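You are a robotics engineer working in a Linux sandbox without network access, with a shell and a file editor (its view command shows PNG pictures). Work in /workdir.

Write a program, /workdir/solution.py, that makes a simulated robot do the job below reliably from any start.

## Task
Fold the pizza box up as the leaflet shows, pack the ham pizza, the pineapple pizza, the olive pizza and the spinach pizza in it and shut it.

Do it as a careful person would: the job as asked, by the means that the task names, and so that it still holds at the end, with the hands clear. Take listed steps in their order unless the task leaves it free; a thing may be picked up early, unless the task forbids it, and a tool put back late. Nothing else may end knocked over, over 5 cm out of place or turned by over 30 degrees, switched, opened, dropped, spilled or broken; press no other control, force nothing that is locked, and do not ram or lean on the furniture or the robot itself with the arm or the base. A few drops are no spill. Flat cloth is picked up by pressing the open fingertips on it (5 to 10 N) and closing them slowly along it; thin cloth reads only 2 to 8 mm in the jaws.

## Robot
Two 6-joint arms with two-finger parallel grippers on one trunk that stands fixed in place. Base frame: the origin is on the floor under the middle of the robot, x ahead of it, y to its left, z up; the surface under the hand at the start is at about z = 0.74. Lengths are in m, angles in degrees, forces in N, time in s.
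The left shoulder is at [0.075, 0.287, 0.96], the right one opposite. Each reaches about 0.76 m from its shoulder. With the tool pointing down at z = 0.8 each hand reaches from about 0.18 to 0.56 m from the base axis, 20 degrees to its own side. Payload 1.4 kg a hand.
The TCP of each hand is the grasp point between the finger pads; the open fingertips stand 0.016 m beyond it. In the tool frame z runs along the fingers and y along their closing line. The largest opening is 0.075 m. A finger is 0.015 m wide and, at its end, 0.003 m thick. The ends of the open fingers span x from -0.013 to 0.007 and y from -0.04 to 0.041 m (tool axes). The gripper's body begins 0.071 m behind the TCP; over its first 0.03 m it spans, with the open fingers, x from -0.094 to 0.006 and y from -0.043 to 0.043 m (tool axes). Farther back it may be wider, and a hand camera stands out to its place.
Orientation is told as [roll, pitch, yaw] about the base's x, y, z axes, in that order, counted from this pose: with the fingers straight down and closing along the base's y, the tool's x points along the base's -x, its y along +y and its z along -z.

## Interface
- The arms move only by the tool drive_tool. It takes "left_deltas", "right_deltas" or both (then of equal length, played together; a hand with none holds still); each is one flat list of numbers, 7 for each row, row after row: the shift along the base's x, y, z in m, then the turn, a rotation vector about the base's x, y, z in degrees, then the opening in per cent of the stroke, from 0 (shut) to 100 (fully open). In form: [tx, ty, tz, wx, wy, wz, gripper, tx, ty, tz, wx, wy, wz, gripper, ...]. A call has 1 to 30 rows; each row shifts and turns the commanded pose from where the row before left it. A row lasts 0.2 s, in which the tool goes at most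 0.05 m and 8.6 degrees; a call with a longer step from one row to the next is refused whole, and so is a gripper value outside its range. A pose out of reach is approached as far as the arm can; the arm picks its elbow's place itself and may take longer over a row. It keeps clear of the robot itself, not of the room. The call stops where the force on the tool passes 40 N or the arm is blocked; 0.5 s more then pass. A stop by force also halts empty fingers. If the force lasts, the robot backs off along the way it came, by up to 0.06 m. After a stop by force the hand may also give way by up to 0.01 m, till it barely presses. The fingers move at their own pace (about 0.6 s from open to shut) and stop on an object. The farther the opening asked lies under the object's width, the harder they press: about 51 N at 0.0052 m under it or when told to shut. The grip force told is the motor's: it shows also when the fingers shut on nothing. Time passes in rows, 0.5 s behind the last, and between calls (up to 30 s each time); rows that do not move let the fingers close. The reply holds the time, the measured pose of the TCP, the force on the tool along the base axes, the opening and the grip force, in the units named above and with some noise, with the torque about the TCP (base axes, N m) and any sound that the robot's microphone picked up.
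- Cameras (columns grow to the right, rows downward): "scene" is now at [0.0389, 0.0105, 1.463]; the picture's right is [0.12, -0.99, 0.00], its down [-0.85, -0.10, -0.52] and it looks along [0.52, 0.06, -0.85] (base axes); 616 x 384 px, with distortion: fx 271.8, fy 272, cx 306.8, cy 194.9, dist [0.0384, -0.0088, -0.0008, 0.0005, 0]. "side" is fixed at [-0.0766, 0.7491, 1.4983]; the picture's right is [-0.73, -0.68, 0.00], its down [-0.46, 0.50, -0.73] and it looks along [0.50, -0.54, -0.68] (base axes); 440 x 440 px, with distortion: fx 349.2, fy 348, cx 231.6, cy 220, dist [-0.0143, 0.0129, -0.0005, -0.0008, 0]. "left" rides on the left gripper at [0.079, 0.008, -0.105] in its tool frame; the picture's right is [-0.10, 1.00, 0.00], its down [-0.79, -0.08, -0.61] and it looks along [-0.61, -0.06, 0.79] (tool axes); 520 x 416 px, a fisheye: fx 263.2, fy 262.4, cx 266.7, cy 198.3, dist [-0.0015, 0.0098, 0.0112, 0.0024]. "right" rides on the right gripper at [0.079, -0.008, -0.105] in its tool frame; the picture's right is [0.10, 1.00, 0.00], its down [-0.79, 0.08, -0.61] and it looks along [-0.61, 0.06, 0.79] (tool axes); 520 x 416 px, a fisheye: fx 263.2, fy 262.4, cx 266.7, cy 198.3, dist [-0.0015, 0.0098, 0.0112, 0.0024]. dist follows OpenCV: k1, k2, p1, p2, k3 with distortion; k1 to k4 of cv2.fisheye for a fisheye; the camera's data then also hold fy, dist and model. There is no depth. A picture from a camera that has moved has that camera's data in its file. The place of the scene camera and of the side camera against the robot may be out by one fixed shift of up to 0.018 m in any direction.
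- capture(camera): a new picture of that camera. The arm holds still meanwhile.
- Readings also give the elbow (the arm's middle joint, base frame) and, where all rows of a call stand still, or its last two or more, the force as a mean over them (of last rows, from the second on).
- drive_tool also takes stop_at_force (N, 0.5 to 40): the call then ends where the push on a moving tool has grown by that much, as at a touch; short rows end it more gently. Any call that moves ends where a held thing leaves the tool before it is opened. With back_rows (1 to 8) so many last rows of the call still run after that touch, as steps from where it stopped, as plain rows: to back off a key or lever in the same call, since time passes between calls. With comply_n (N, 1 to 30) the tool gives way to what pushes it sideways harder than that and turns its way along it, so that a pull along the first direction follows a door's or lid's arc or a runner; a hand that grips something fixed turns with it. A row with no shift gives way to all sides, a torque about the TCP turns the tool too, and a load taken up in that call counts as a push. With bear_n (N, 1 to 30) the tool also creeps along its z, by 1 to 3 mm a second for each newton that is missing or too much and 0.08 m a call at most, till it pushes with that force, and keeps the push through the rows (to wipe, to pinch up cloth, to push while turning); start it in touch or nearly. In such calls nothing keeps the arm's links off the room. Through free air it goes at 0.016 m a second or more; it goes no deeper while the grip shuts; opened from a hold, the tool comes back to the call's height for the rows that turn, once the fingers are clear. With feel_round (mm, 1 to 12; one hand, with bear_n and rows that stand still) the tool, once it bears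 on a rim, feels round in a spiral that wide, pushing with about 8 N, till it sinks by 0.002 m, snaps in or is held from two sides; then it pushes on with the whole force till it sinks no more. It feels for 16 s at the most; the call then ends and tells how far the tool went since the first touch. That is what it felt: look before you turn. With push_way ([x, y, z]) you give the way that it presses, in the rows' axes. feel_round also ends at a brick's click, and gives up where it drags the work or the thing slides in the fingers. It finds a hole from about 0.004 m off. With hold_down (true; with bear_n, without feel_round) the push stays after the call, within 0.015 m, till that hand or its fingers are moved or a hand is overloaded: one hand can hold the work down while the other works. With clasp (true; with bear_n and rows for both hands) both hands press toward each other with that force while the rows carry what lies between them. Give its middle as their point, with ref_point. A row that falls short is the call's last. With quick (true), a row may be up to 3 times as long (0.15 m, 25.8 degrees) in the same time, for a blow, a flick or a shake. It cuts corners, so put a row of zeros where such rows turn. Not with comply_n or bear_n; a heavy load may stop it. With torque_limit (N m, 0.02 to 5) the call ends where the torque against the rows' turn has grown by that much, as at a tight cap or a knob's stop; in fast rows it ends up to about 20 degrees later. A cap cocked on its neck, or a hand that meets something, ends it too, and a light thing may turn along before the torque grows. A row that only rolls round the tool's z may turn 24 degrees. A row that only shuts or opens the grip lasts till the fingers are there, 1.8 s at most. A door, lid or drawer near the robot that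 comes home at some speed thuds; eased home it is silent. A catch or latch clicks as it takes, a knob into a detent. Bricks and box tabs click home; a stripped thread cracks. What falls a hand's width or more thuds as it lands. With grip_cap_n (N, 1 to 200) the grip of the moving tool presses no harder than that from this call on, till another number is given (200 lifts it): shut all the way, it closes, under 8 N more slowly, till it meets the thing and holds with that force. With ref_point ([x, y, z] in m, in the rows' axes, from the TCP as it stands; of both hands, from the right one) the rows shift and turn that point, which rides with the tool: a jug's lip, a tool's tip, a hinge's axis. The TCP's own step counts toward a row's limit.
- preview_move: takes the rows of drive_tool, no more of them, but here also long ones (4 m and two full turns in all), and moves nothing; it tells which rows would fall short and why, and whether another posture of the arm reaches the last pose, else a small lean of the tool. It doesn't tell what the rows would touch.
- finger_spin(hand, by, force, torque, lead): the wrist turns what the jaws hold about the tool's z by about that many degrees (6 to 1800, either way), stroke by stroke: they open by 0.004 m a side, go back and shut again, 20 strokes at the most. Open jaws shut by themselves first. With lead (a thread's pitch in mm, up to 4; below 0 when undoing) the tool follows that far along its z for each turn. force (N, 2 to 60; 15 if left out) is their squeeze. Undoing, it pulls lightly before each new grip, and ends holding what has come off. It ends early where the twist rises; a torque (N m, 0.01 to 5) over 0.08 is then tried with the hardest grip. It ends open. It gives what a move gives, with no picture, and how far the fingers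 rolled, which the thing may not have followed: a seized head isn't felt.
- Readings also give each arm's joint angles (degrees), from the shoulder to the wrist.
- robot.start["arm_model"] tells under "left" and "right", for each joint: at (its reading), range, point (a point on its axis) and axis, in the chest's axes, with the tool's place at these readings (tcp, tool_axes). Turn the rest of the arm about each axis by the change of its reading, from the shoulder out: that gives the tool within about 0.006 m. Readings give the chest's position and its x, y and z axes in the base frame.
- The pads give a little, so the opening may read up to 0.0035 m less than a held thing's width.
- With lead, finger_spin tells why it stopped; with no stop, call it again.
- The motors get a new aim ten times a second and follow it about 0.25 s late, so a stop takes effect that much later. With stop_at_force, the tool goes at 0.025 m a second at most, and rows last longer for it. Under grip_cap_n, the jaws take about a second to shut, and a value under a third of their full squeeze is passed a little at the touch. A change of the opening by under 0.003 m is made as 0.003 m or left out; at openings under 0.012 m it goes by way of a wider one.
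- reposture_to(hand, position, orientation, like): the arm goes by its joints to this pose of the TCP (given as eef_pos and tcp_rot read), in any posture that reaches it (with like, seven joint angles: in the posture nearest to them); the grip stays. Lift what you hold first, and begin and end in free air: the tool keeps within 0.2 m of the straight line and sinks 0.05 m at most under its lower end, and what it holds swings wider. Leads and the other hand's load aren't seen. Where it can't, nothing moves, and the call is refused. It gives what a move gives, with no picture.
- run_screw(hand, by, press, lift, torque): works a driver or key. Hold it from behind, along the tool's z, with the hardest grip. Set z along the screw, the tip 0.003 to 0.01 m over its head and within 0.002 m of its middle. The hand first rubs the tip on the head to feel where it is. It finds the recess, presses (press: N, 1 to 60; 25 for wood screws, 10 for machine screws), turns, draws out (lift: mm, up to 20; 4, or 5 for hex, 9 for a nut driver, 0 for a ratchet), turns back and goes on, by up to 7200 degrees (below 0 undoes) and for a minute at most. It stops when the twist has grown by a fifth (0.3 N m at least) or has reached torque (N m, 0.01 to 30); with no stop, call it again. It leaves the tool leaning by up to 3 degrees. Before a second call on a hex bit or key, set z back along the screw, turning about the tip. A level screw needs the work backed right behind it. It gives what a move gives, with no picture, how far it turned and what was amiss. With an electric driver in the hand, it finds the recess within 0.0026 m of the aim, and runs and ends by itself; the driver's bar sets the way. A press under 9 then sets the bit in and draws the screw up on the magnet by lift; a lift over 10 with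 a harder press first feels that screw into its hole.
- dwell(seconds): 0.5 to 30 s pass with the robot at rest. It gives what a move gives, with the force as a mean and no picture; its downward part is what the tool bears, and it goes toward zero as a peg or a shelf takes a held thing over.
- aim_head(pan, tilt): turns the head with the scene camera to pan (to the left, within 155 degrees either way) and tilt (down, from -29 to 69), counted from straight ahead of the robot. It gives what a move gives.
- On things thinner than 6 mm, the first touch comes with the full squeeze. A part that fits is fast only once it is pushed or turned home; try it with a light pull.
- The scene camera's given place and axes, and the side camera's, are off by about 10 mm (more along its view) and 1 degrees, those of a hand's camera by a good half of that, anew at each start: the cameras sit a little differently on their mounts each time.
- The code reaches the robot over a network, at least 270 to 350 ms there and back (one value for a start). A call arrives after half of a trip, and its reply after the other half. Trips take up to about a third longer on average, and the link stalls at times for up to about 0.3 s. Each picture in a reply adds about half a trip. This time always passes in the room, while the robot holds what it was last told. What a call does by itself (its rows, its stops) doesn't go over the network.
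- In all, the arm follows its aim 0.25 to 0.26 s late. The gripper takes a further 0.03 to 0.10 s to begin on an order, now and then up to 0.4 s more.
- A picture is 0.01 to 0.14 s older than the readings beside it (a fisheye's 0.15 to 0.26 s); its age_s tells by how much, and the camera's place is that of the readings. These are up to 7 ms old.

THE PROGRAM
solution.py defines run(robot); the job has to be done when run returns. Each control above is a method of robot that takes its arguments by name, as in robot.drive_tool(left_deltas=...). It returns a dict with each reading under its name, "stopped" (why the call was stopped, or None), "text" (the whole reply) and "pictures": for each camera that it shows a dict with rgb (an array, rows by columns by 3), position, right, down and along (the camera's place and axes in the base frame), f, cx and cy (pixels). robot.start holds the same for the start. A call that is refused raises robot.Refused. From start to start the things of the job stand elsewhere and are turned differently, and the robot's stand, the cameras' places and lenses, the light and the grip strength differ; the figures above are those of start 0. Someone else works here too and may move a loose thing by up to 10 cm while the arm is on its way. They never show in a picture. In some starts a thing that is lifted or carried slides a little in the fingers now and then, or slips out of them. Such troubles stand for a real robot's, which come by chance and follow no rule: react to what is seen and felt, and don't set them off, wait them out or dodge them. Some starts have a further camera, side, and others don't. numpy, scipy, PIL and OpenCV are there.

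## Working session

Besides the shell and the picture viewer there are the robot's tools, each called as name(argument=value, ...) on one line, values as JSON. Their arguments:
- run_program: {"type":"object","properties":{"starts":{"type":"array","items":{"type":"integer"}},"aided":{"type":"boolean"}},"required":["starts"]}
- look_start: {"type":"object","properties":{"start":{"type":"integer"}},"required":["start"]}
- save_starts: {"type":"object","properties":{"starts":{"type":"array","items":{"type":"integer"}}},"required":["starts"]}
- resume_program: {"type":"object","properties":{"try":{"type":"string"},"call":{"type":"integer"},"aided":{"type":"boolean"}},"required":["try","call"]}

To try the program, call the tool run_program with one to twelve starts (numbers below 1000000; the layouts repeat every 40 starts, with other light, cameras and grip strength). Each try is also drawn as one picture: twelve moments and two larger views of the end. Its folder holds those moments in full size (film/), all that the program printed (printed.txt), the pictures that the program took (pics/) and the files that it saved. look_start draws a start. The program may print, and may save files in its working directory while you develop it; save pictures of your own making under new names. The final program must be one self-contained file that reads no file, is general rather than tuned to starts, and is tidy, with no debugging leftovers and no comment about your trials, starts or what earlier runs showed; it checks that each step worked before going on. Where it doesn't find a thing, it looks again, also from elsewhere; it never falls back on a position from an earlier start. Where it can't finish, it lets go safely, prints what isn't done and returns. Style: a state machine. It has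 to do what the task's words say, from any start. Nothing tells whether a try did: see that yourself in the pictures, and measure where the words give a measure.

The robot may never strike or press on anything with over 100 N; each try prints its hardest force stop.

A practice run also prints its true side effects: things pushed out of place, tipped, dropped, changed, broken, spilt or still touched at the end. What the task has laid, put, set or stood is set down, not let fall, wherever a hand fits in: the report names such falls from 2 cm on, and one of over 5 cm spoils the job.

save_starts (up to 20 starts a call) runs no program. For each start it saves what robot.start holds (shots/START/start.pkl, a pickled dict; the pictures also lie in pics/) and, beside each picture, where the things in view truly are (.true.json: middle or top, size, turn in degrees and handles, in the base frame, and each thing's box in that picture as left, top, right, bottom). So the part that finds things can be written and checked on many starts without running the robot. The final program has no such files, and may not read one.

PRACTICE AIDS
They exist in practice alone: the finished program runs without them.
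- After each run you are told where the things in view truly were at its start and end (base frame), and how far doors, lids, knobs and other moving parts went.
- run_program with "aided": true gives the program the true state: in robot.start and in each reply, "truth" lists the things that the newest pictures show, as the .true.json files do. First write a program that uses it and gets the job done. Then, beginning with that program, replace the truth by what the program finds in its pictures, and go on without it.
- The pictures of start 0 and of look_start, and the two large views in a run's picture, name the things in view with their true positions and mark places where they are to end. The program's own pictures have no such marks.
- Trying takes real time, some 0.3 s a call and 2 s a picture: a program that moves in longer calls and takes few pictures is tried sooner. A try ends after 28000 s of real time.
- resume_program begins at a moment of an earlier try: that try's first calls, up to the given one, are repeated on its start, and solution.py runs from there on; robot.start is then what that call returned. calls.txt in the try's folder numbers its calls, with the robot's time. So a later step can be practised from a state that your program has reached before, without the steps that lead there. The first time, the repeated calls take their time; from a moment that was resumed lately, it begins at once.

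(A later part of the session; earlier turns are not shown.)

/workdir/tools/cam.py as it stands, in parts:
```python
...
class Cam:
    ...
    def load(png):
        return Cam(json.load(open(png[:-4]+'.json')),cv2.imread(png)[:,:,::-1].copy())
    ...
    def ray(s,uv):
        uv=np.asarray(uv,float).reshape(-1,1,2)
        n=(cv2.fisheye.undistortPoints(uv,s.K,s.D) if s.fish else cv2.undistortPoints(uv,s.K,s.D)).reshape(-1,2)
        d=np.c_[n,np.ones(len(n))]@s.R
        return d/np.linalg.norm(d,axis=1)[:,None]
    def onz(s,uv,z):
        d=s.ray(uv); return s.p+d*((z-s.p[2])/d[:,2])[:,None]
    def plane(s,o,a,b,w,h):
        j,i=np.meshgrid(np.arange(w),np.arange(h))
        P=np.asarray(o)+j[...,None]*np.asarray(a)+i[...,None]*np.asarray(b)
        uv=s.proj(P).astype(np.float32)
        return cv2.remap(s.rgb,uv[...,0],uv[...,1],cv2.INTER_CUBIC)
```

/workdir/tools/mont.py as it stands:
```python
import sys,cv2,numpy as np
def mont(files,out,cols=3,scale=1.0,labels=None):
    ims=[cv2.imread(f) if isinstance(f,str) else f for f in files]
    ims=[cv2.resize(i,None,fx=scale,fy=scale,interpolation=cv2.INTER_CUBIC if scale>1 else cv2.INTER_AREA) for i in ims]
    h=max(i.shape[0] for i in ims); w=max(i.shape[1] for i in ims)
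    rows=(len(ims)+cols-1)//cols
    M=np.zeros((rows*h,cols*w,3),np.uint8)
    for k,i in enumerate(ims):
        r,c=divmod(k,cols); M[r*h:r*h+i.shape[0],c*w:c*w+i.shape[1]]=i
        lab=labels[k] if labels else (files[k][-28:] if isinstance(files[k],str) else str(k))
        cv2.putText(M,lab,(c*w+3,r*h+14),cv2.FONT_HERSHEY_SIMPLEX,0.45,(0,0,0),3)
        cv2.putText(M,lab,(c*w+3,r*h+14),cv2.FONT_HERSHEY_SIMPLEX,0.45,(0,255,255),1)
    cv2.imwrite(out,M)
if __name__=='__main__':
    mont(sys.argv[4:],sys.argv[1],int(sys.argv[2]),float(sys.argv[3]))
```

```bash
cd /workdir; head -14 runs/005_start0/printed.txt; ls runs/005_start0 runs/005_start0/pics | tr '\n' ' '; python3 - <<'E'
import sys,glob; sys.path.insert(0,'tools')
from cam import *
from mont import mont
fs=sorted(glob.glob('runs/005_start0/pics/*right.png'))[1:]
ims=[cv2.imread(f)[::-1,::-1] for f in fs]
ims=[(255*(i/255.)**0.55).astype(np.uint8) for i in ims]
mont(ims,'tmp/m.png',4,0.9)
E
```

```text
left [0.35, 0.1, 0.95] [0, 0, 0] -> [0.3411, 0.1003, 0.9498] [0.3, 1.0, 0.8] None [-5.6, 2.1, -3.4] []
zero 2.7 [0.3427, 0.1006, 0.95] [0.2, 0.7, 0.2] [-7.2, 3.7, -2.0] 0.0749
zero 3.7 [0.3428, 0.1006, 0.95] [0.2, 0.7, 0.2] [-6.4, 4.2, -2.3] 0.0749
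zero 4.8 [0.3429, 0.1005, 0.9501] [0.2, 0.7, 0.2] [-7.8, 2.8, -2.0] 0.0749
+2mm x 5.9 [0.3455, 0.0995, 0.9513] [-0.1, 0.3, 0.1] [-8.0, 3.4, -3.3] 0.0749
+2mm x 7.0 [0.3477, 0.0989, 0.9511] [-0.1, 0.2, 0.1] [-8.0, 4.3, -2.8] 0.0749
+2mm x 8.1 [0.3505, 0.0993, 0.9508] [-0.2, 0.1, 0.1] [-9.0, 3.6, -3.9] 0.0749
+2mm x 9.2 [0.3535, 0.0988, 0.9517] [-0.4, -0.2, 0.1] [-8.4, 3.6, -3.3] 0.0749
+2mm x 10.3 [0.3561, 0.098, 0.9514] [-0.4, -0.3, 0.1] [-8.7, 3.5, -2.6] 0.0749
-2mm x 11.4 [0.3561, 0.098, 0.9515] [-0.4, -0.3, 0.1] [-5.0, 2.5, -2.9] 0.0749
-2mm x 12.5 [0.3563, 0.0979, 0.9515] [-0.5, -0.4, 0.1] [-2.3, 0.7, -0.1] 0.0749
-2mm x 13.6 [0.3561, 0.0974, 0.9515] [-0.5, -0.4, 0.0] [2.0, -0.8, 1.3] 0.0749
-2mm x 14.7 [0.355, 0.0977, 0.9508] [-0.4, -0.2, 0.0] [3.8, -2.5, 2.2] 0.0749
-2mm x 15.8 [0.3525, 0.0985, 0.9488] [-0.1, 0.3, -0.1] [5.3, -4.0, 3.0] 0.0749
runs/005_start0: calls.txt film film.png g_-45_0.pkl g_-60_100.pkl g_-90_0.pkl g_-90_100.pkl g_0_0.pkl g_0_100.pkl g_60_0.pkl g_90_0.pkl pics printed.txt solution.py  runs/005_start0/pics: 000_left.json 000_left.png 000_right.json 000_right.png 000_scene.json 000_scene.png 000_side.json 000_side.png 041_right.json 041_right.png 042_left.json 042_left.png 046_right.json 046_right.png 047_left.json 047_left.png 051_right.json 051_right.png 052_left.json 052_left.png 056_right.json 056_right.png 057_left.json 057_left.png 061_right.json 061_right.png 062_left.json 062_left.png 066_right.json 066_right.png 067_left.json 067_left.png 071_right.json 071_right.png 072_left.json 072_left.png 076_right.json 076_right.png 077_left.json 077_left.png 
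```

View /workdir/tmp/m.png

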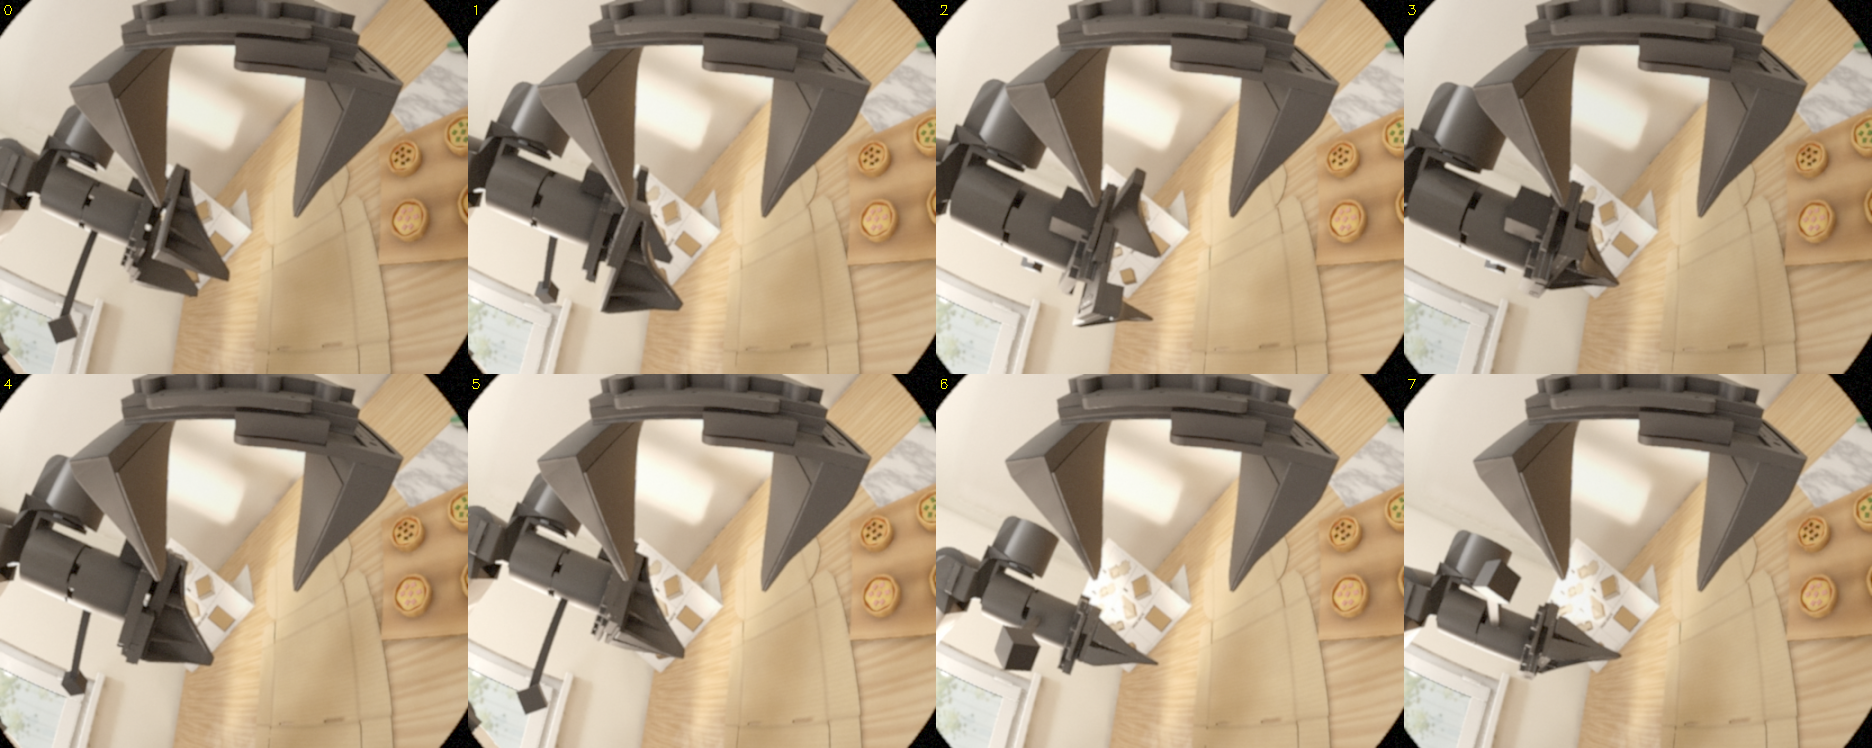

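```bash
cd /workdir; python3 - <<'E'
import sys,glob,pickle; sys.path.insert(0,'tools')
from cam import *
from mont import mont
from scipy.spatial.transform import Rotation as Rot
R0=np.diag([-1.,1,-1])
fs=sorted(glob.glob('runs/005_start0/pics/*right.png'))[1:]
keys=[(0,100),(-60,100),(-90,100),(-90,0),(-45,0),(0,0),(60,0),(90,0)]
ims=[]
for k,ax,off in [(0,0,-0.04),(5,0,-0.005),(7,1,0.005),(2,1,-0.005)]:
    c=Cam.load(fs[k]); r=pickle.load(open('runs/005_start0/g_%d_%d.pkl'%keys[k],'rb'))
    p=np.array(r['left_eef_pos']);R=Rot.from_euler('xyz',r['left_tcp_rot'],degrees=True).as_matrix()@R0
    s=0.0005
    o=p+R[:,1-ax]*off-R[:,ax]*0.11-R[:,2]*0.17
    im=c.plane(o,R[:,ax]*s,R[:,2]*s,440,420)[:,:,::-1]
    im=(255*(im/255.)**0.5).astype(np.uint8).copy()
    for i in range(0,440,20):
        for j in range(0,420,20): cv2.circle(im,(i,j),1,(0,0,255) if (i==220 or j==340) else (255,0,0),-1)
    ims.append(im)
mont(ims,'tmp/m.png',4,1)
ims=[]
for f in ['runs/003_start0/pics/017_left.png','runs/003_start0/pics/014_left.png','runs/003_start0/pics/004_scene.png']:
    c=Cam.load(f); a=np.radians(-2); u=np.array([np.cos(a),np.sin(a),0]); v=np.array([-np.sin(a),np.cos(a),0]); s=0.0006
    o=np.array([0.373,0.142,0.743])+u*0.39+v*0.18
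    ims.append(c.plane(o,-v*s,-u*s,600,1050)[:,:,::-1].copy())
mont(ims,'tmp/m2.png',3,1)
E
```

```text
(no output)
```

View /workdir/tmp/m.png

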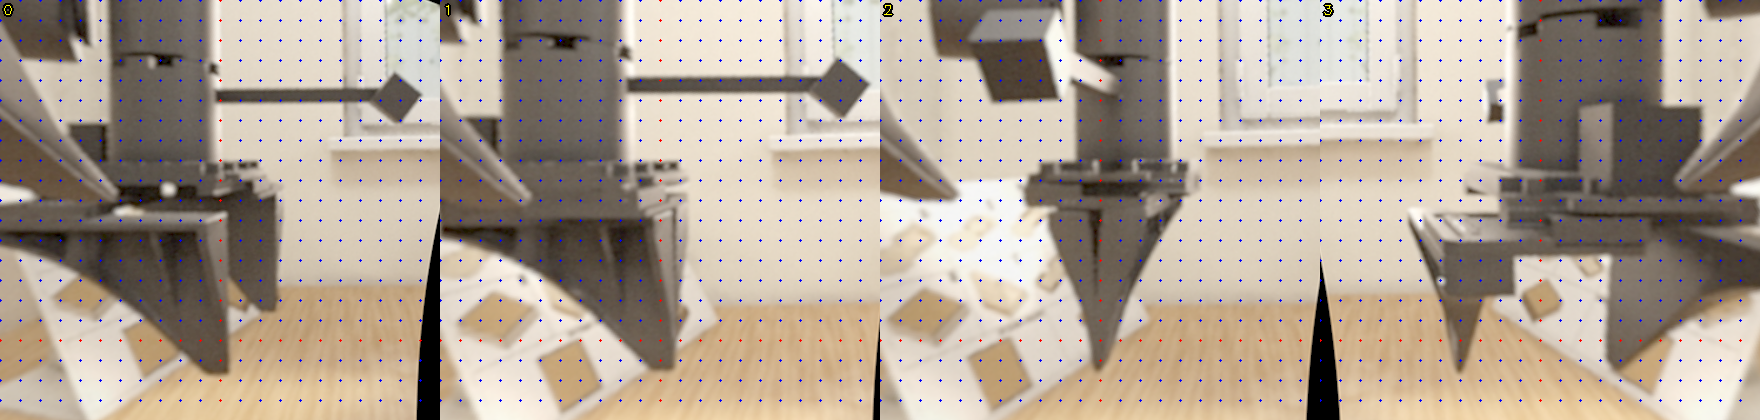

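View /workdir/tmp/m2.png

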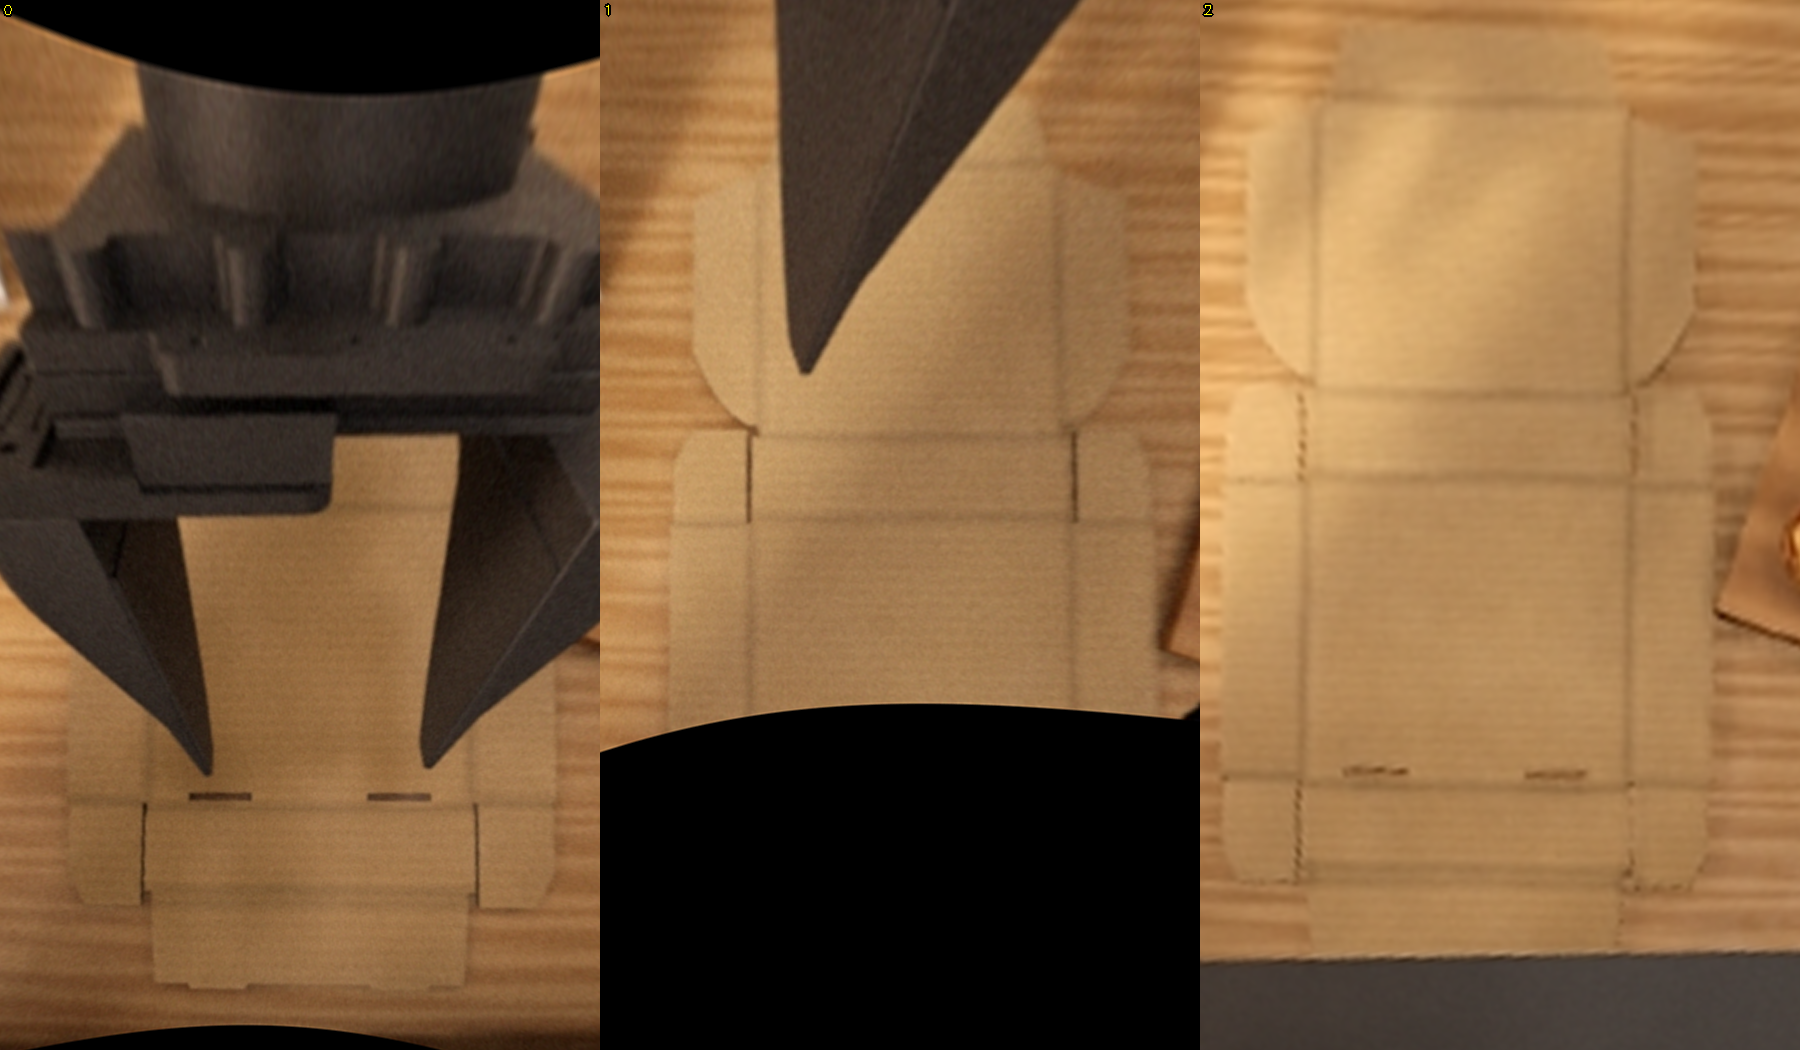

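```bash
cd /workdir
cat > tools/kin.py <<'E'
import numpy as np
from scipy.spatial.transform import Rotation as Rot
R0=np.diag([-1.,1,-1])
def rot_of(rpy): return Rot.from_euler('xyz',rpy,degrees=True).as_matrix()@R0
def rodr(a,t):
    K=np.array([[0,-a[2],a[1]],[a[2],0,-a[0]],[-a[1],a[0],0]]); return np.eye(3)+np.sin(t)*K+(1-np.cos(t))*K@K
J6=[0,1,3,4,5,6]
class Kin:
    def __init__(s,m,chest=(0,0,0.96)):
        s.at=np.radians(m['at'])[J6]; s.rng=np.radians(m['range'])[J6]
        s.pt=np.array(m['point'])[J6]+chest; s.ax=np.array(m['axis'])[J6]; s.ax/=np.linalg.norm(s.ax,axis=1)[:,None]
        s.tcp=np.array(m['tcp'])+chest; U,_,V=np.linalg.svd(np.array(m['tool_axes']).T); s.R=U@V
    def fk(s,q,full=False):
        R=np.eye(3);t=np.zeros(3);P=[];A=[]
        for i in range(6):
            P.append(R@s.pt[i]+t);A.append(R@s.ax[i])
            Ri=rodr(s.ax[i],q[i]-s.at[i]); t=t+R@(s.pt[i]-Ri@s.pt[i]); R=R@Ri
        p=R@s.tcp+t;P=np.array(P);A=np.array(A)
        J=np.vstack([np.cross(A,p-P).T,A.T])
        return (p,R@s.R,J,P) if full else (p,R@s.R,J)
    def ik(s,p,R,q=None,it=40):
        if q is None:
            q=s.at.copy()
        q=q.copy()
        for _ in range(it):
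            pp,RR,J=s.fk(q); e=np.r_[p-pp,Rot.from_matrix(R@RR.T).as_rotvec()*0.2]
            if np.linalg.norm(e)<2e-4: break
            J=J*np.r_[1,1,1,.2,.2,.2][:,None]
            d=J.T@np.linalg.solve(J@J.T+1e-4*np.eye(6),e); d*=min(1,0.4/np.abs(d).max())
            q=np.clip(q+d,s.rng[:,0],s.rng[:,1])
        return q,np.linalg.norm(e)
E
python3 - <<'E'
import sys,pickle,glob,json; sys.path.insert(0,'tools')
from kin import *
d=pickle.load(open('shots/0/start.pkl','rb'))
K=Kin(d['arm_model']['left'])
for f in sorted(glob.glob('runs/005_start0/g_*.pkl'))[:3]:
    r=pickle.load(open(f,'rb')); print(K.fk(np.radians(r['left_joint angles'])[J6])[0].round(4),r['left_eef_pos'])
print('left arm: max x reach of TCP at z=.76 for y')
ys=[-0.2,-0.1,0,0.1,0.2,0.3,0.4,0.5]
print(' '*16,ys)
for rpy in [(0,0,0),(0,15,0),(0,30,0),(0,45,0),(0,-20,0),(0,-45,0),(-30,0,0),(-50,0,0),(30,0,0),(0,0,90),(0,0,-90),(0,30,-90),(0,30,60)]:
    out=[]
    for y in ys:
        ok=[x for x in np.arange(0.16,0.86,0.02) if K.ik(np.array([x,y,0.76]),rot_of(rpy))[1]<1e-3]
        out.append('%.2f-%.2f'%(min(ok),max(ok)) if ok else '    -    ')
    print('%-14s'%str(rpy),' '.join(out))
from cam import *
c=Cam.load('runs/003_start0/pics/004_scene.png'); s=Cam.load('runs/003_start0/pics/000_side.png')
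def tri(c1,u1,c2,u2):
    d1=c1.ray(u1)[0];d2=c2.ray(u2)[0]
    t=np.linalg.lstsq(np.c_[d1,-d2],c2.p-c1.p,rcond=None)[0]; return c1.p+t[0]*d1,c2.p+t[1]*d2
print(tri(c,[108,266],s,[244,311]), s.onz([[244,333]],0.85))
E
```

```text
[0.346  0.0987 0.9537] [0.3461, 0.0984, 0.9541]
[0.3523 0.1026 0.9553] [0.3526, 0.1024, 0.9557]
[0.3494 0.0987 0.9516] [0.3497, 0.0984, 0.9514]
left arm: max x reach of TCP at z=.76 for y
                 [-0.2, -0.1, 0, 0.1, 0.2, 0.3, 0.4, 0.5]
(0, 0, 0)      0.16-0.20 0.16-0.36 0.16-0.46 0.16-0.50 0.16-0.54 0.16-0.54 0.16-0.54 0.16-0.50
(0, 15, 0)         -     0.16-0.30 0.16-0.38 0.16-0.44 0.16-0.46 0.16-0.48 0.16-0.46 0.16-0.44
(0, 30, 0)         -     0.16-0.24 0.16-0.32 0.16-0.38 0.16-0.40 0.16-0.40 0.16-0.40 0.16-0.38
(0, 45, 0)         -     0.16-0.18 0.16-0.26 0.16-0.30 0.16-0.32 0.16-0.34 0.16-0.32 0.16-0.30
(0, -20, 0)    0.16-0.28 0.16-0.44 0.16-0.54 0.16-0.58 0.16-0.62 0.20-0.62 0.16-0.62 0.16-0.58
(0, -45, 0)    0.16-0.40 0.16-0.56 0.16-0.64 0.16-0.68 0.26-0.72 0.32-0.72 0.26-0.72 0.16-0.68
(-30, 0, 0)    0.16-0.38 0.16-0.46 0.16-0.52 0.16-0.54 0.16-0.54 0.16-0.54 0.16-0.50 0.16-0.42
(-50, 0, 0)    0.16-0.46 0.16-0.52 0.16-0.54 0.16-0.56 0.16-0.54 0.16-0.50 0.16-0.44 0.16-0.30
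(30, 0, 0)         -         -     0.16-0.32 0.16-0.42 0.16-0.50 0.16-0.54 0.16-0.54 0.16-0.54
(0, 0, 90)         -         -         -     0.36-0.56 0.18-0.58 0.16-0.58 0.16-0.56 0.16-0.52
(0, 0, -90)        -     0.16-0.36 0.16-0.46 0.16-0.52 0.16-0.56 0.16-0.58 0.18-0.58 0.36-0.56
(0, 30, -90)       -         -     0.16-0.30 0.16-0.44 0.16-0.52 0.16-0.56 0.16-0.58 0.24-0.58
(0, 30, 60)    0.28-0.38 0.22-0.44 0.16-0.48 0.16-0.50 0.16-0.50 0.16-0.48 0.16-0.44 0.16-0.36
(array([0.16247247, 0.4486358 , 0.88632038]), array([0.16737299, 0.44936226, 0.88792241])) [[0.14868974 0.46915033 0.85      ]]
```

```bash
cd /workdir; mkdir -p src; cat > src/dev0.py <<'E'
import numpy as np, pickle, cv2
from scipy.spatial.transform import Rotation as Rot
R0=np.diag([-1.,1,-1])
def rot_of(rpy): return Rot.from_euler('xyz',rpy,degrees=True).as_matrix()@R0
def rpy_of(R): return Rot.from_matrix(R@R0).as_euler('xyz',degrees=True)
def Rz(a): return Rot.from_euler('z',a,degrees=True).as_matrix()
def Rx(a): return Rot.from_euler('x',a,degrees=True).as_matrix()
def Ry(a): return Rot.from_euler('y',a,degrees=True).as_matrix()
TIP=np.array([-0.001,0,0.016])
np.set_printoptions(precision=4,suppress=True,linewidth=200)
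class B:
    def __init__(s,robot):
        s.r=robot; s.last=robot.start; s.T={}; s.log=[]
        s.cmd={h:s.pose(h) for h in ('left','right')}; s.g={h:100*s.last[h+'_width']/0.075 for h in ('left','right')}
        s.note(robot.start)
    def note(s,r):
        for t in r.get('truth',[]) or []: s.T[t['name'].replace('pizza box ','')]=t
        if 'left_eef_pos' in r: s.last=r
        s.log.append(({k:v for k,v in r.items() if k!='pictures'},dict(s.cmd)))
        return r
    def save(s): pickle.dump(s.log,open('log.pkl','wb'))
    def pose(s,h): return np.array(s.last[h+'_eef_pos']),rot_of(s.last[h+'_tcp_rot'])
    def tip(s,h):
        p,R=s.pose(h); return p+R@TIP
    def box(s):
        t=s.T['pizza box']; return np.array([*t['centre'][:2],0.74]),Rz(t['yaw']+90)
    def angles(s): return ' '.join('%s=%.0f'%(''.join(w[0] for w in n.split())+('' if 'lid'!=n else 'id'),t['now']) for n,t in sorted(s.T.items()) if 'now' in t and abs(t['now'])>0.6)
    def pic(s,c='scene'): return s.note(s.r.capture(camera=c))
    def go(s,tag='',step=0.03,turn=7,hold=0,kw={},**paths):
        rows={}
        for h,path in paths.items():
            p,R=s.cmd[h]; g=s.g[h]; out=[]
            for w in path:
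                Rb=w[1] if w[1] is not None else R
                pb=np.array(w[0])-Rb@TIP; gb=w[2] if len(w)>2 else g
                d=pb-p; rv=Rot.from_matrix(Rb@R.T).as_rotvec(degrees=True)
                n=int(max(np.linalg.norm(d)/step,np.linalg.norm(rv)/turn))+1
                out+=[[*(d/n),*(rv/n),min(100,gb)]]*n; p,R,g=pb,Rb,gb
            rows[h]=out; s.cmd[h]=(p,R); s.g[h]=min(100,g)
        n=max(map(len,rows.values()))+hold
        for h in rows: rows[h]+=[[0]*6+[s.g[h]]]*(n-len(rows[h]))
        for i in range(0,n,30):
            r=s.r.drive_tool(**{h+'_deltas':[float(x) for row in rows[h][i:i+30] for x in row] for h in rows},**kw)
            s.note(r)
            if r['stopped']:
                print('STOP',r['stopped'])
                for h in rows: s.cmd[h]=s.pose(h)
                break
        o,Rb=s.box()
        txt=''
        for h in rows:
            err=s.pose(h)[0]-s.cmd[h][0]
            if np.linalg.norm(err)>0.03: print('SHORT',h,err,r['text'][:200]); s.cmd[h]=s.pose(h)
            txt+=' %s tip%s err%s F%s w%.1f'%(h[0],(1000*Rb.T@(s.tip(h)-o)).round().astype(int),(1000*err).round().astype(int),np.round(r[h+'_wrist_force']).astype(int),1000*r[h+'_width'])
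        extra=[l for l in r['text'].split('\n') if any(k in l for k in ('sound','hear','click','thud'))]
        print('%d %s%s | box %s %.0f %s %s'%(len(s.log)-1,tag,txt,s.T['pizza box']['centre'],s.T['pizza box']['yaw']+90,s.angles(),extra or ''))
        return r
E
cat > exp.py <<'E'
def run(robot):
    b=B(robot); o,Rb=b.box()
    P=lambda u,v,z: o+Rb@np.array([u,v,z])/1000
    RR=Rb@Rx(20)@R0
    RL=Rb@Rx(-35)@R0
    b.go('app',left=[(P(0,200,100),RL,0)],right=[(P(0,-50,100),RR,0)])
    b.pic('scene')
    b.go('low',left=[(P(0,165,20),RL,0)],right=[(P(0,-50,20),RR,0)])
    b.go('press',step=0.005,left=[(P(0,165,-6),RL,0)],right=[(P(0,-50,-12),RR,0)])
    b.pic('left')
    for v in (150,140,135,130,125):
        b.go('slide',step=0.005,left=[(P(0,v,-6),RL,0)])
    b.pic('left')
    for v,z in ((125,0),(125,6),(125,12),(122,20),(115,28),(105,33),(95,35)):
        b.go('lift',step=0.005,left=[(P(0,v,z),RL,0)])
    b.pic('left');b.pic('scene')
    b.go('off',left=[(P(0,170,40),RL,0)])
    b.pic('scene')
    b.save()
E
cat src/dev0.py exp.py > solution.py
```

```text
(no output)
```

run_program(starts=[0], aided=true)

```text
start 0: the program ran to its end; ended at 29 s after 22 calls; force stops 0; side effects: pizza box is still touched; picture: runs/006_start0/film.png
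truly, at the start (base frame, m): pizza box middle [0.373, 0.142, 0.741], turned -92.0 degrees; ham pizza middle [0.41, -0.065, 0.759], turned 70.0 degrees; pizza box inside top [0.374, 0.142, 0.743], turned -92.0 degrees; pineapple pizza middle [0.379, -0.15, 0.759], turned 140.0 degrees; olive pizza middle [0.494, -0.096, 0.759], turned -150.0 degrees; spinach pizza middle [0.463, -0.181, 0.759], turned -80.0 degrees; small beech board middle [0.437, -0.123, 0.745], turned 70.0 degrees; pizza box right front ear middle [0.254, 0.028, 0.741], turned to -0.0 degrees (shut 90.0, open 0.0); pizza box front wall middle [0.26, 0.146, 0.741], turned to -0.0 degrees (shut 90.0, open 0.0); pizza box wall top middle [0.232, 0.147, 0.741], turned to -0.0 degrees (shut 90.0, open 0.0); pizza box inner wall middle [0.205, 0.148, 0.741], turned to 0.0 degrees (shut 90.0, open 0.0); pizza box right side middle [0.369, 0.024, 0.741], turned to 0.0 degrees (shut 90.0, open 0.0); pizza box left front ear middle [0.262, 0.264, 0.741], turned to -0.0 degrees (shut 90.0, open 0.0); pizza box left side middle [0.376, 0.261, 0.741], turned to 0.0 degrees (shut 90.0, open 0.0); napkin middle [0.536, -0.398, 0.759], its own corners [[0.519, -0.476, 0.741], [0.457, -0.378, 0.741], [0.627, -0.301, 0.741], [0.66, -0.479, 0.741]], 32% lying open; pizza box right back ear middle [0.482, 0.021, 0.741], turned to 0.0 degrees (shut 90.0, open 0.0)
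truly, at the end (base frame, m): pizza box middle [0.373, 0.143, 0.741], turned -92.0 degrees; ham pizza middle [0.41, -0.065, 0.759], turned 70.0 degrees; pizza box inside top [0.374, 0.143, 0.743], turned -92.0 degrees; pineapple pizza middle [0.379, -0.15, 0.759], turned 140.0 degrees; olive pizza middle [0.494, -0.096, 0.759], turned -150.0 degrees; spinach pizza middle [0.463, -0.181, 0.759], turned -80.0 degrees; pizza box right side middle [0.369, 0.025, 0.741], turned to 0.0 degrees (shut 90.0, open 0.0); pizza box left side middle [0.376, 0.261, 0.742], turned to 0.0 degrees (shut 90.0, open 0.0); pizza box back wall middle [0.486, 0.139, 0.741], turned to 0.0 degrees (shut 90.0, open 0.0); pizza box right back ear middle [0.482, 0.022, 0.742], turned to 0.0 degrees (shut 90.0, open 0.0); pizza box front wall middle [0.259, 0.147, 0.741], turned to 0.0 degrees (shut 90.0, open 0.0); pizza box left back ear middle [0.489, 0.257, 0.742], turned to 0.0 degrees (shut 90.0, open 0.0); pizza box right front ear middle [0.254, 0.029, 0.742], turned to 0.0 degrees (shut 90.0, open 0.0); pizza box left front ear middle [0.262, 0.265, 0.742], turned to -0.0 degrees (shut 90.0, open 0.0); pizza box wall top middle [0.232, 0.148, 0.742], turned to -0.0 degrees (shut 90.0, open 0.0); pizza box inner wall middle [0.205, 0.149, 0.742], turned to -0.0 degrees (shut 90.0, open 0.0)
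truly, parts that move: pizza box right front ear turns from 90 (shut) to 0 (open) degrees: -0 at the start, -0 to -0 on the way, 0 at the end; pizza box front wall turns from 90 (shut) to 0 (open) degrees: -0 at the start, -0 to -0 on the way, 0 at the end; pizza box wall top turns from 90 (shut) to 0 (open) degrees: -0 at the start, -0 to -0 on the way, -0 at the end; pizza box inner wall turns from 90 (shut) to 0 (open) degrees: 0 at the start, 0 to 0 on the way, -0 at the end; pizza box right side turns from 90 (shut) to 0 (open) degrees: 0 at the start, 0 to 0 on the way, 0 at the end; pizza box left front ear turns from 90 (shut) to 0 (open) degrees: -0 at the start, -0 to -0 on the way, -0 at the end; pizza box left side turns from 90 (shut) to 0 (open) degrees: 0 at the start, 0 to 0 on the way, 0 at the end; pizza box right back ear turns from 90 (shut) to 0 (open) degrees: 0 at the start, 0 to 0 on the way, 0 at the end
1 app l tip[  1 202  97] err[ 1  1 -2] F[-5 -4 -1] w0.0 r tip[ -2 -63 102] err[ -2 -12   2] F[-7 -5  0] w0.0 | box [0.373, 0.142, 0.741] -2  
3 low l tip[ -3 170  28] err[-3  5  8] F[0 2 1] w0.0 r tip[  2 -56  30] err[ 2 -5 10] F[2 1 1] w0.0 | box [0.373, 0.142, 0.741] -2  
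4 press l tip[  4 171   2] err[4 5 8] F[1 2 4] w0.0 r tip[  8 -49   5] err[ 7  1 17] F[ 0 -1  4] w0.0 | box [0.373, 0.142, 0.741] -2  
6 slide l tip[  5 169   1] err[ 6 19  8] F[ 4 10  6] w0.0 | box [0.373, 0.143, 0.741] -2  
7 slide l tip[  7 162   1] err[ 8 23  8] F[ 4 12  9] w0.0 | box [0.373, 0.143, 0.741] -2  
8 slide l tip[  8 159   1] err[ 9 24  8] F[ 4 12  7] w0.0 | box [0.373, 0.143, 0.741] -2  
9 slide l tip[  9 154   1] err[ 9 24  8] F[3 9 4] w0.0 | box [0.373, 0.143, 0.741] -2  
10 slide l tip[ 11 148   1] err[11 23  8] F[ 2 11  9] w0.0 | box [0.373, 0.143, 0.741] -2  
12 lift l tip[ 10 140   2] err[10 15  2] F[4 7 3] w0.0 | box [0.373, 0.143, 0.741] -2  
13 lift l tip[ 10 140   2] err[10 15 -4] F[6 8 1] w0.0 | box [0.373, 0.143, 0.741] -2  
14 lift l tip[ 10 140   2] err[10 15 -9] F[ 5  7 -3] w0.0 | box [0.373, 0.143, 0.741] -2  
15 lift l tip[  3 126  10] err[  3   4 -10] F[ 5  2 -3] w0.0 | box [0.373, 0.143, 0.741] -2  
16 lift l tip[  2 120  20] err[ 2  6 -8] F[ 5  4 -3] w0.0 | box [0.373, 0.143, 0.741] -2  
17 lift l tip[  0 109  26] err[ 0  5 -7] F[ 5  3 -2] w0.0 | box [0.373, 0.143, 0.741] -2  
18 lift l tip[-2 99 29] err[-2  5 -6] F[ 6  3 -3] w0.0 | box [0.373, 0.143, 0.741] -2  
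21 off l tip[  6 165  44] err[ 6 -4  4] F[-6 -3  1] w0.0 | box [0.373, 0.143, 0.741] -2
```

```bash
cd /workdir; python3 tools/mont.py tmp/m.png 3 1 $(ls runs/006_start0/pics/*.png | grep -v 000_) runs/006_start0/film/07*.png; ls runs/006_start0/film; python3 -c "
import cv2,glob
print(cv2.imread(glob.glob('runs/006_start0/film/07*.png')[0]).shape, cv2.imread('runs/006_start0/film.png').shape)"
```

```text
00_0s.png
01_3s.png
02_3s.png
03_10s.png
04_15s.png
05_15s.png
06_21s.png
07_21s.png
08_26s.png
09_28s.png
10_28s.png
11_29s.png
(400, 640, 3) (1000, 1280, 3)
```

View /workdir/tmp/m.png

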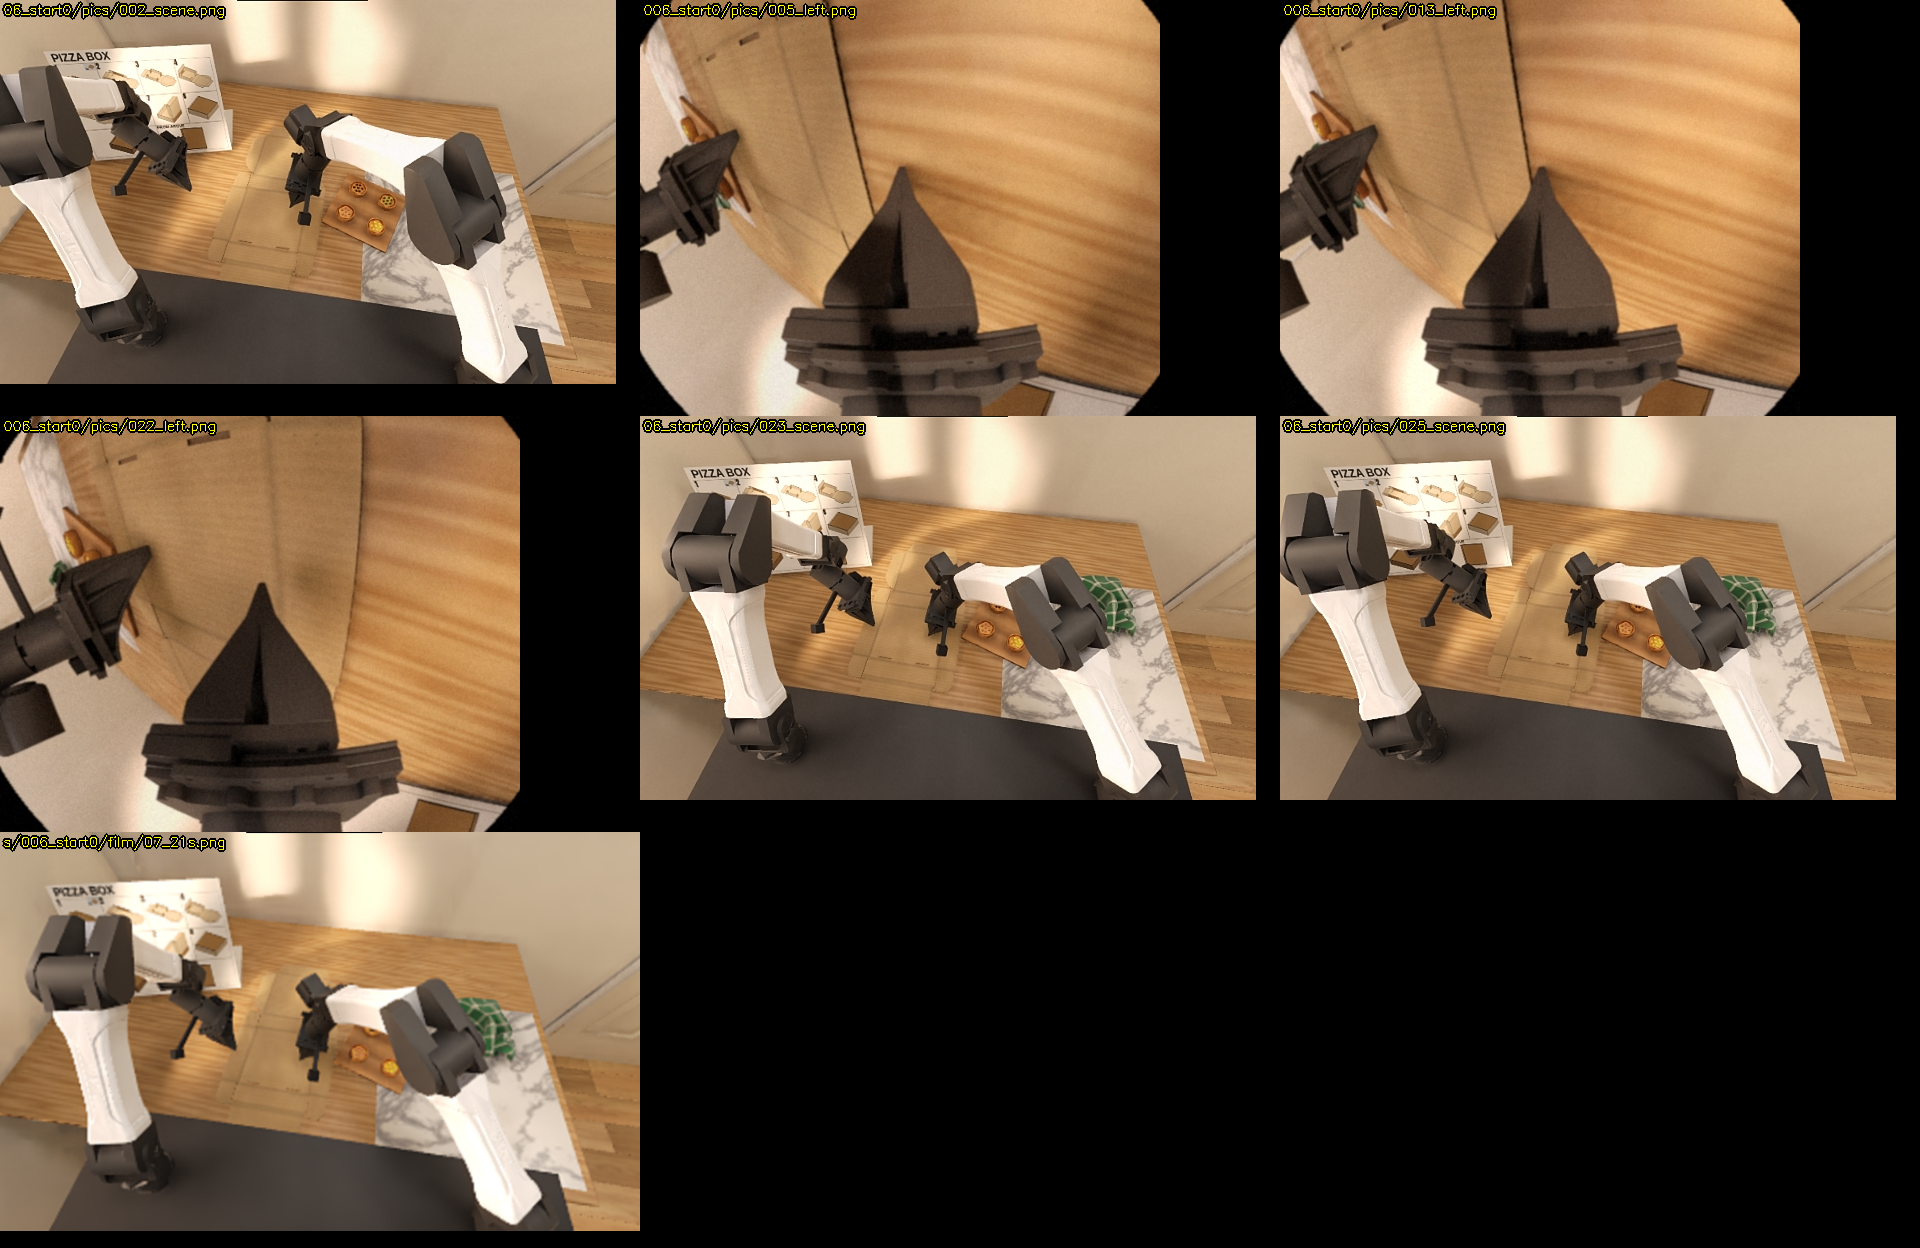

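```bash
cd /workdir; cat > exp.py <<'E'
def run(robot):
    b=B(robot); o,Rb=b.box()
    P=lambda u,v,z: o+Rb@np.array([u,v,z])/1000
    RR=Rb@Rx(20)@R0
    RL=Rb@Rx(-45)@R0
    b.go('app',left=[(P(0,200,100),RL,0)],right=[(P(0,-50,100),RR,0)])
    b.pic('scene')
    b.go('low',left=[(P(0,155,20),RL,0)],right=[(P(0,-60,20),RR,0)])
    b.go('press',step=0.005,left=[(P(0,155,-4),RL,0)],right=[(P(0,-60,-20),RR,0)])
    b.pic('left')
    for v in (140,130,120,110,100):
        b.go('slide',step=0.005,left=[(P(0,v,-4),RL,0)])
    b.pic('left')
    for v,z in ((100,3),(100,10),(100,16),(100,24),(95,30),(85,35),(70,35)):
        b.go('lift',step=0.005,left=[(P(0,v,z),RL,0)])
    b.pic('left');b.pic('scene')
    b.go('off',left=[(P(0,170,40),RL,0)])
    b.pic('scene')
    b.save()
E
cat src/dev0.py exp.py > solution.py
```

```text
(no output)
```

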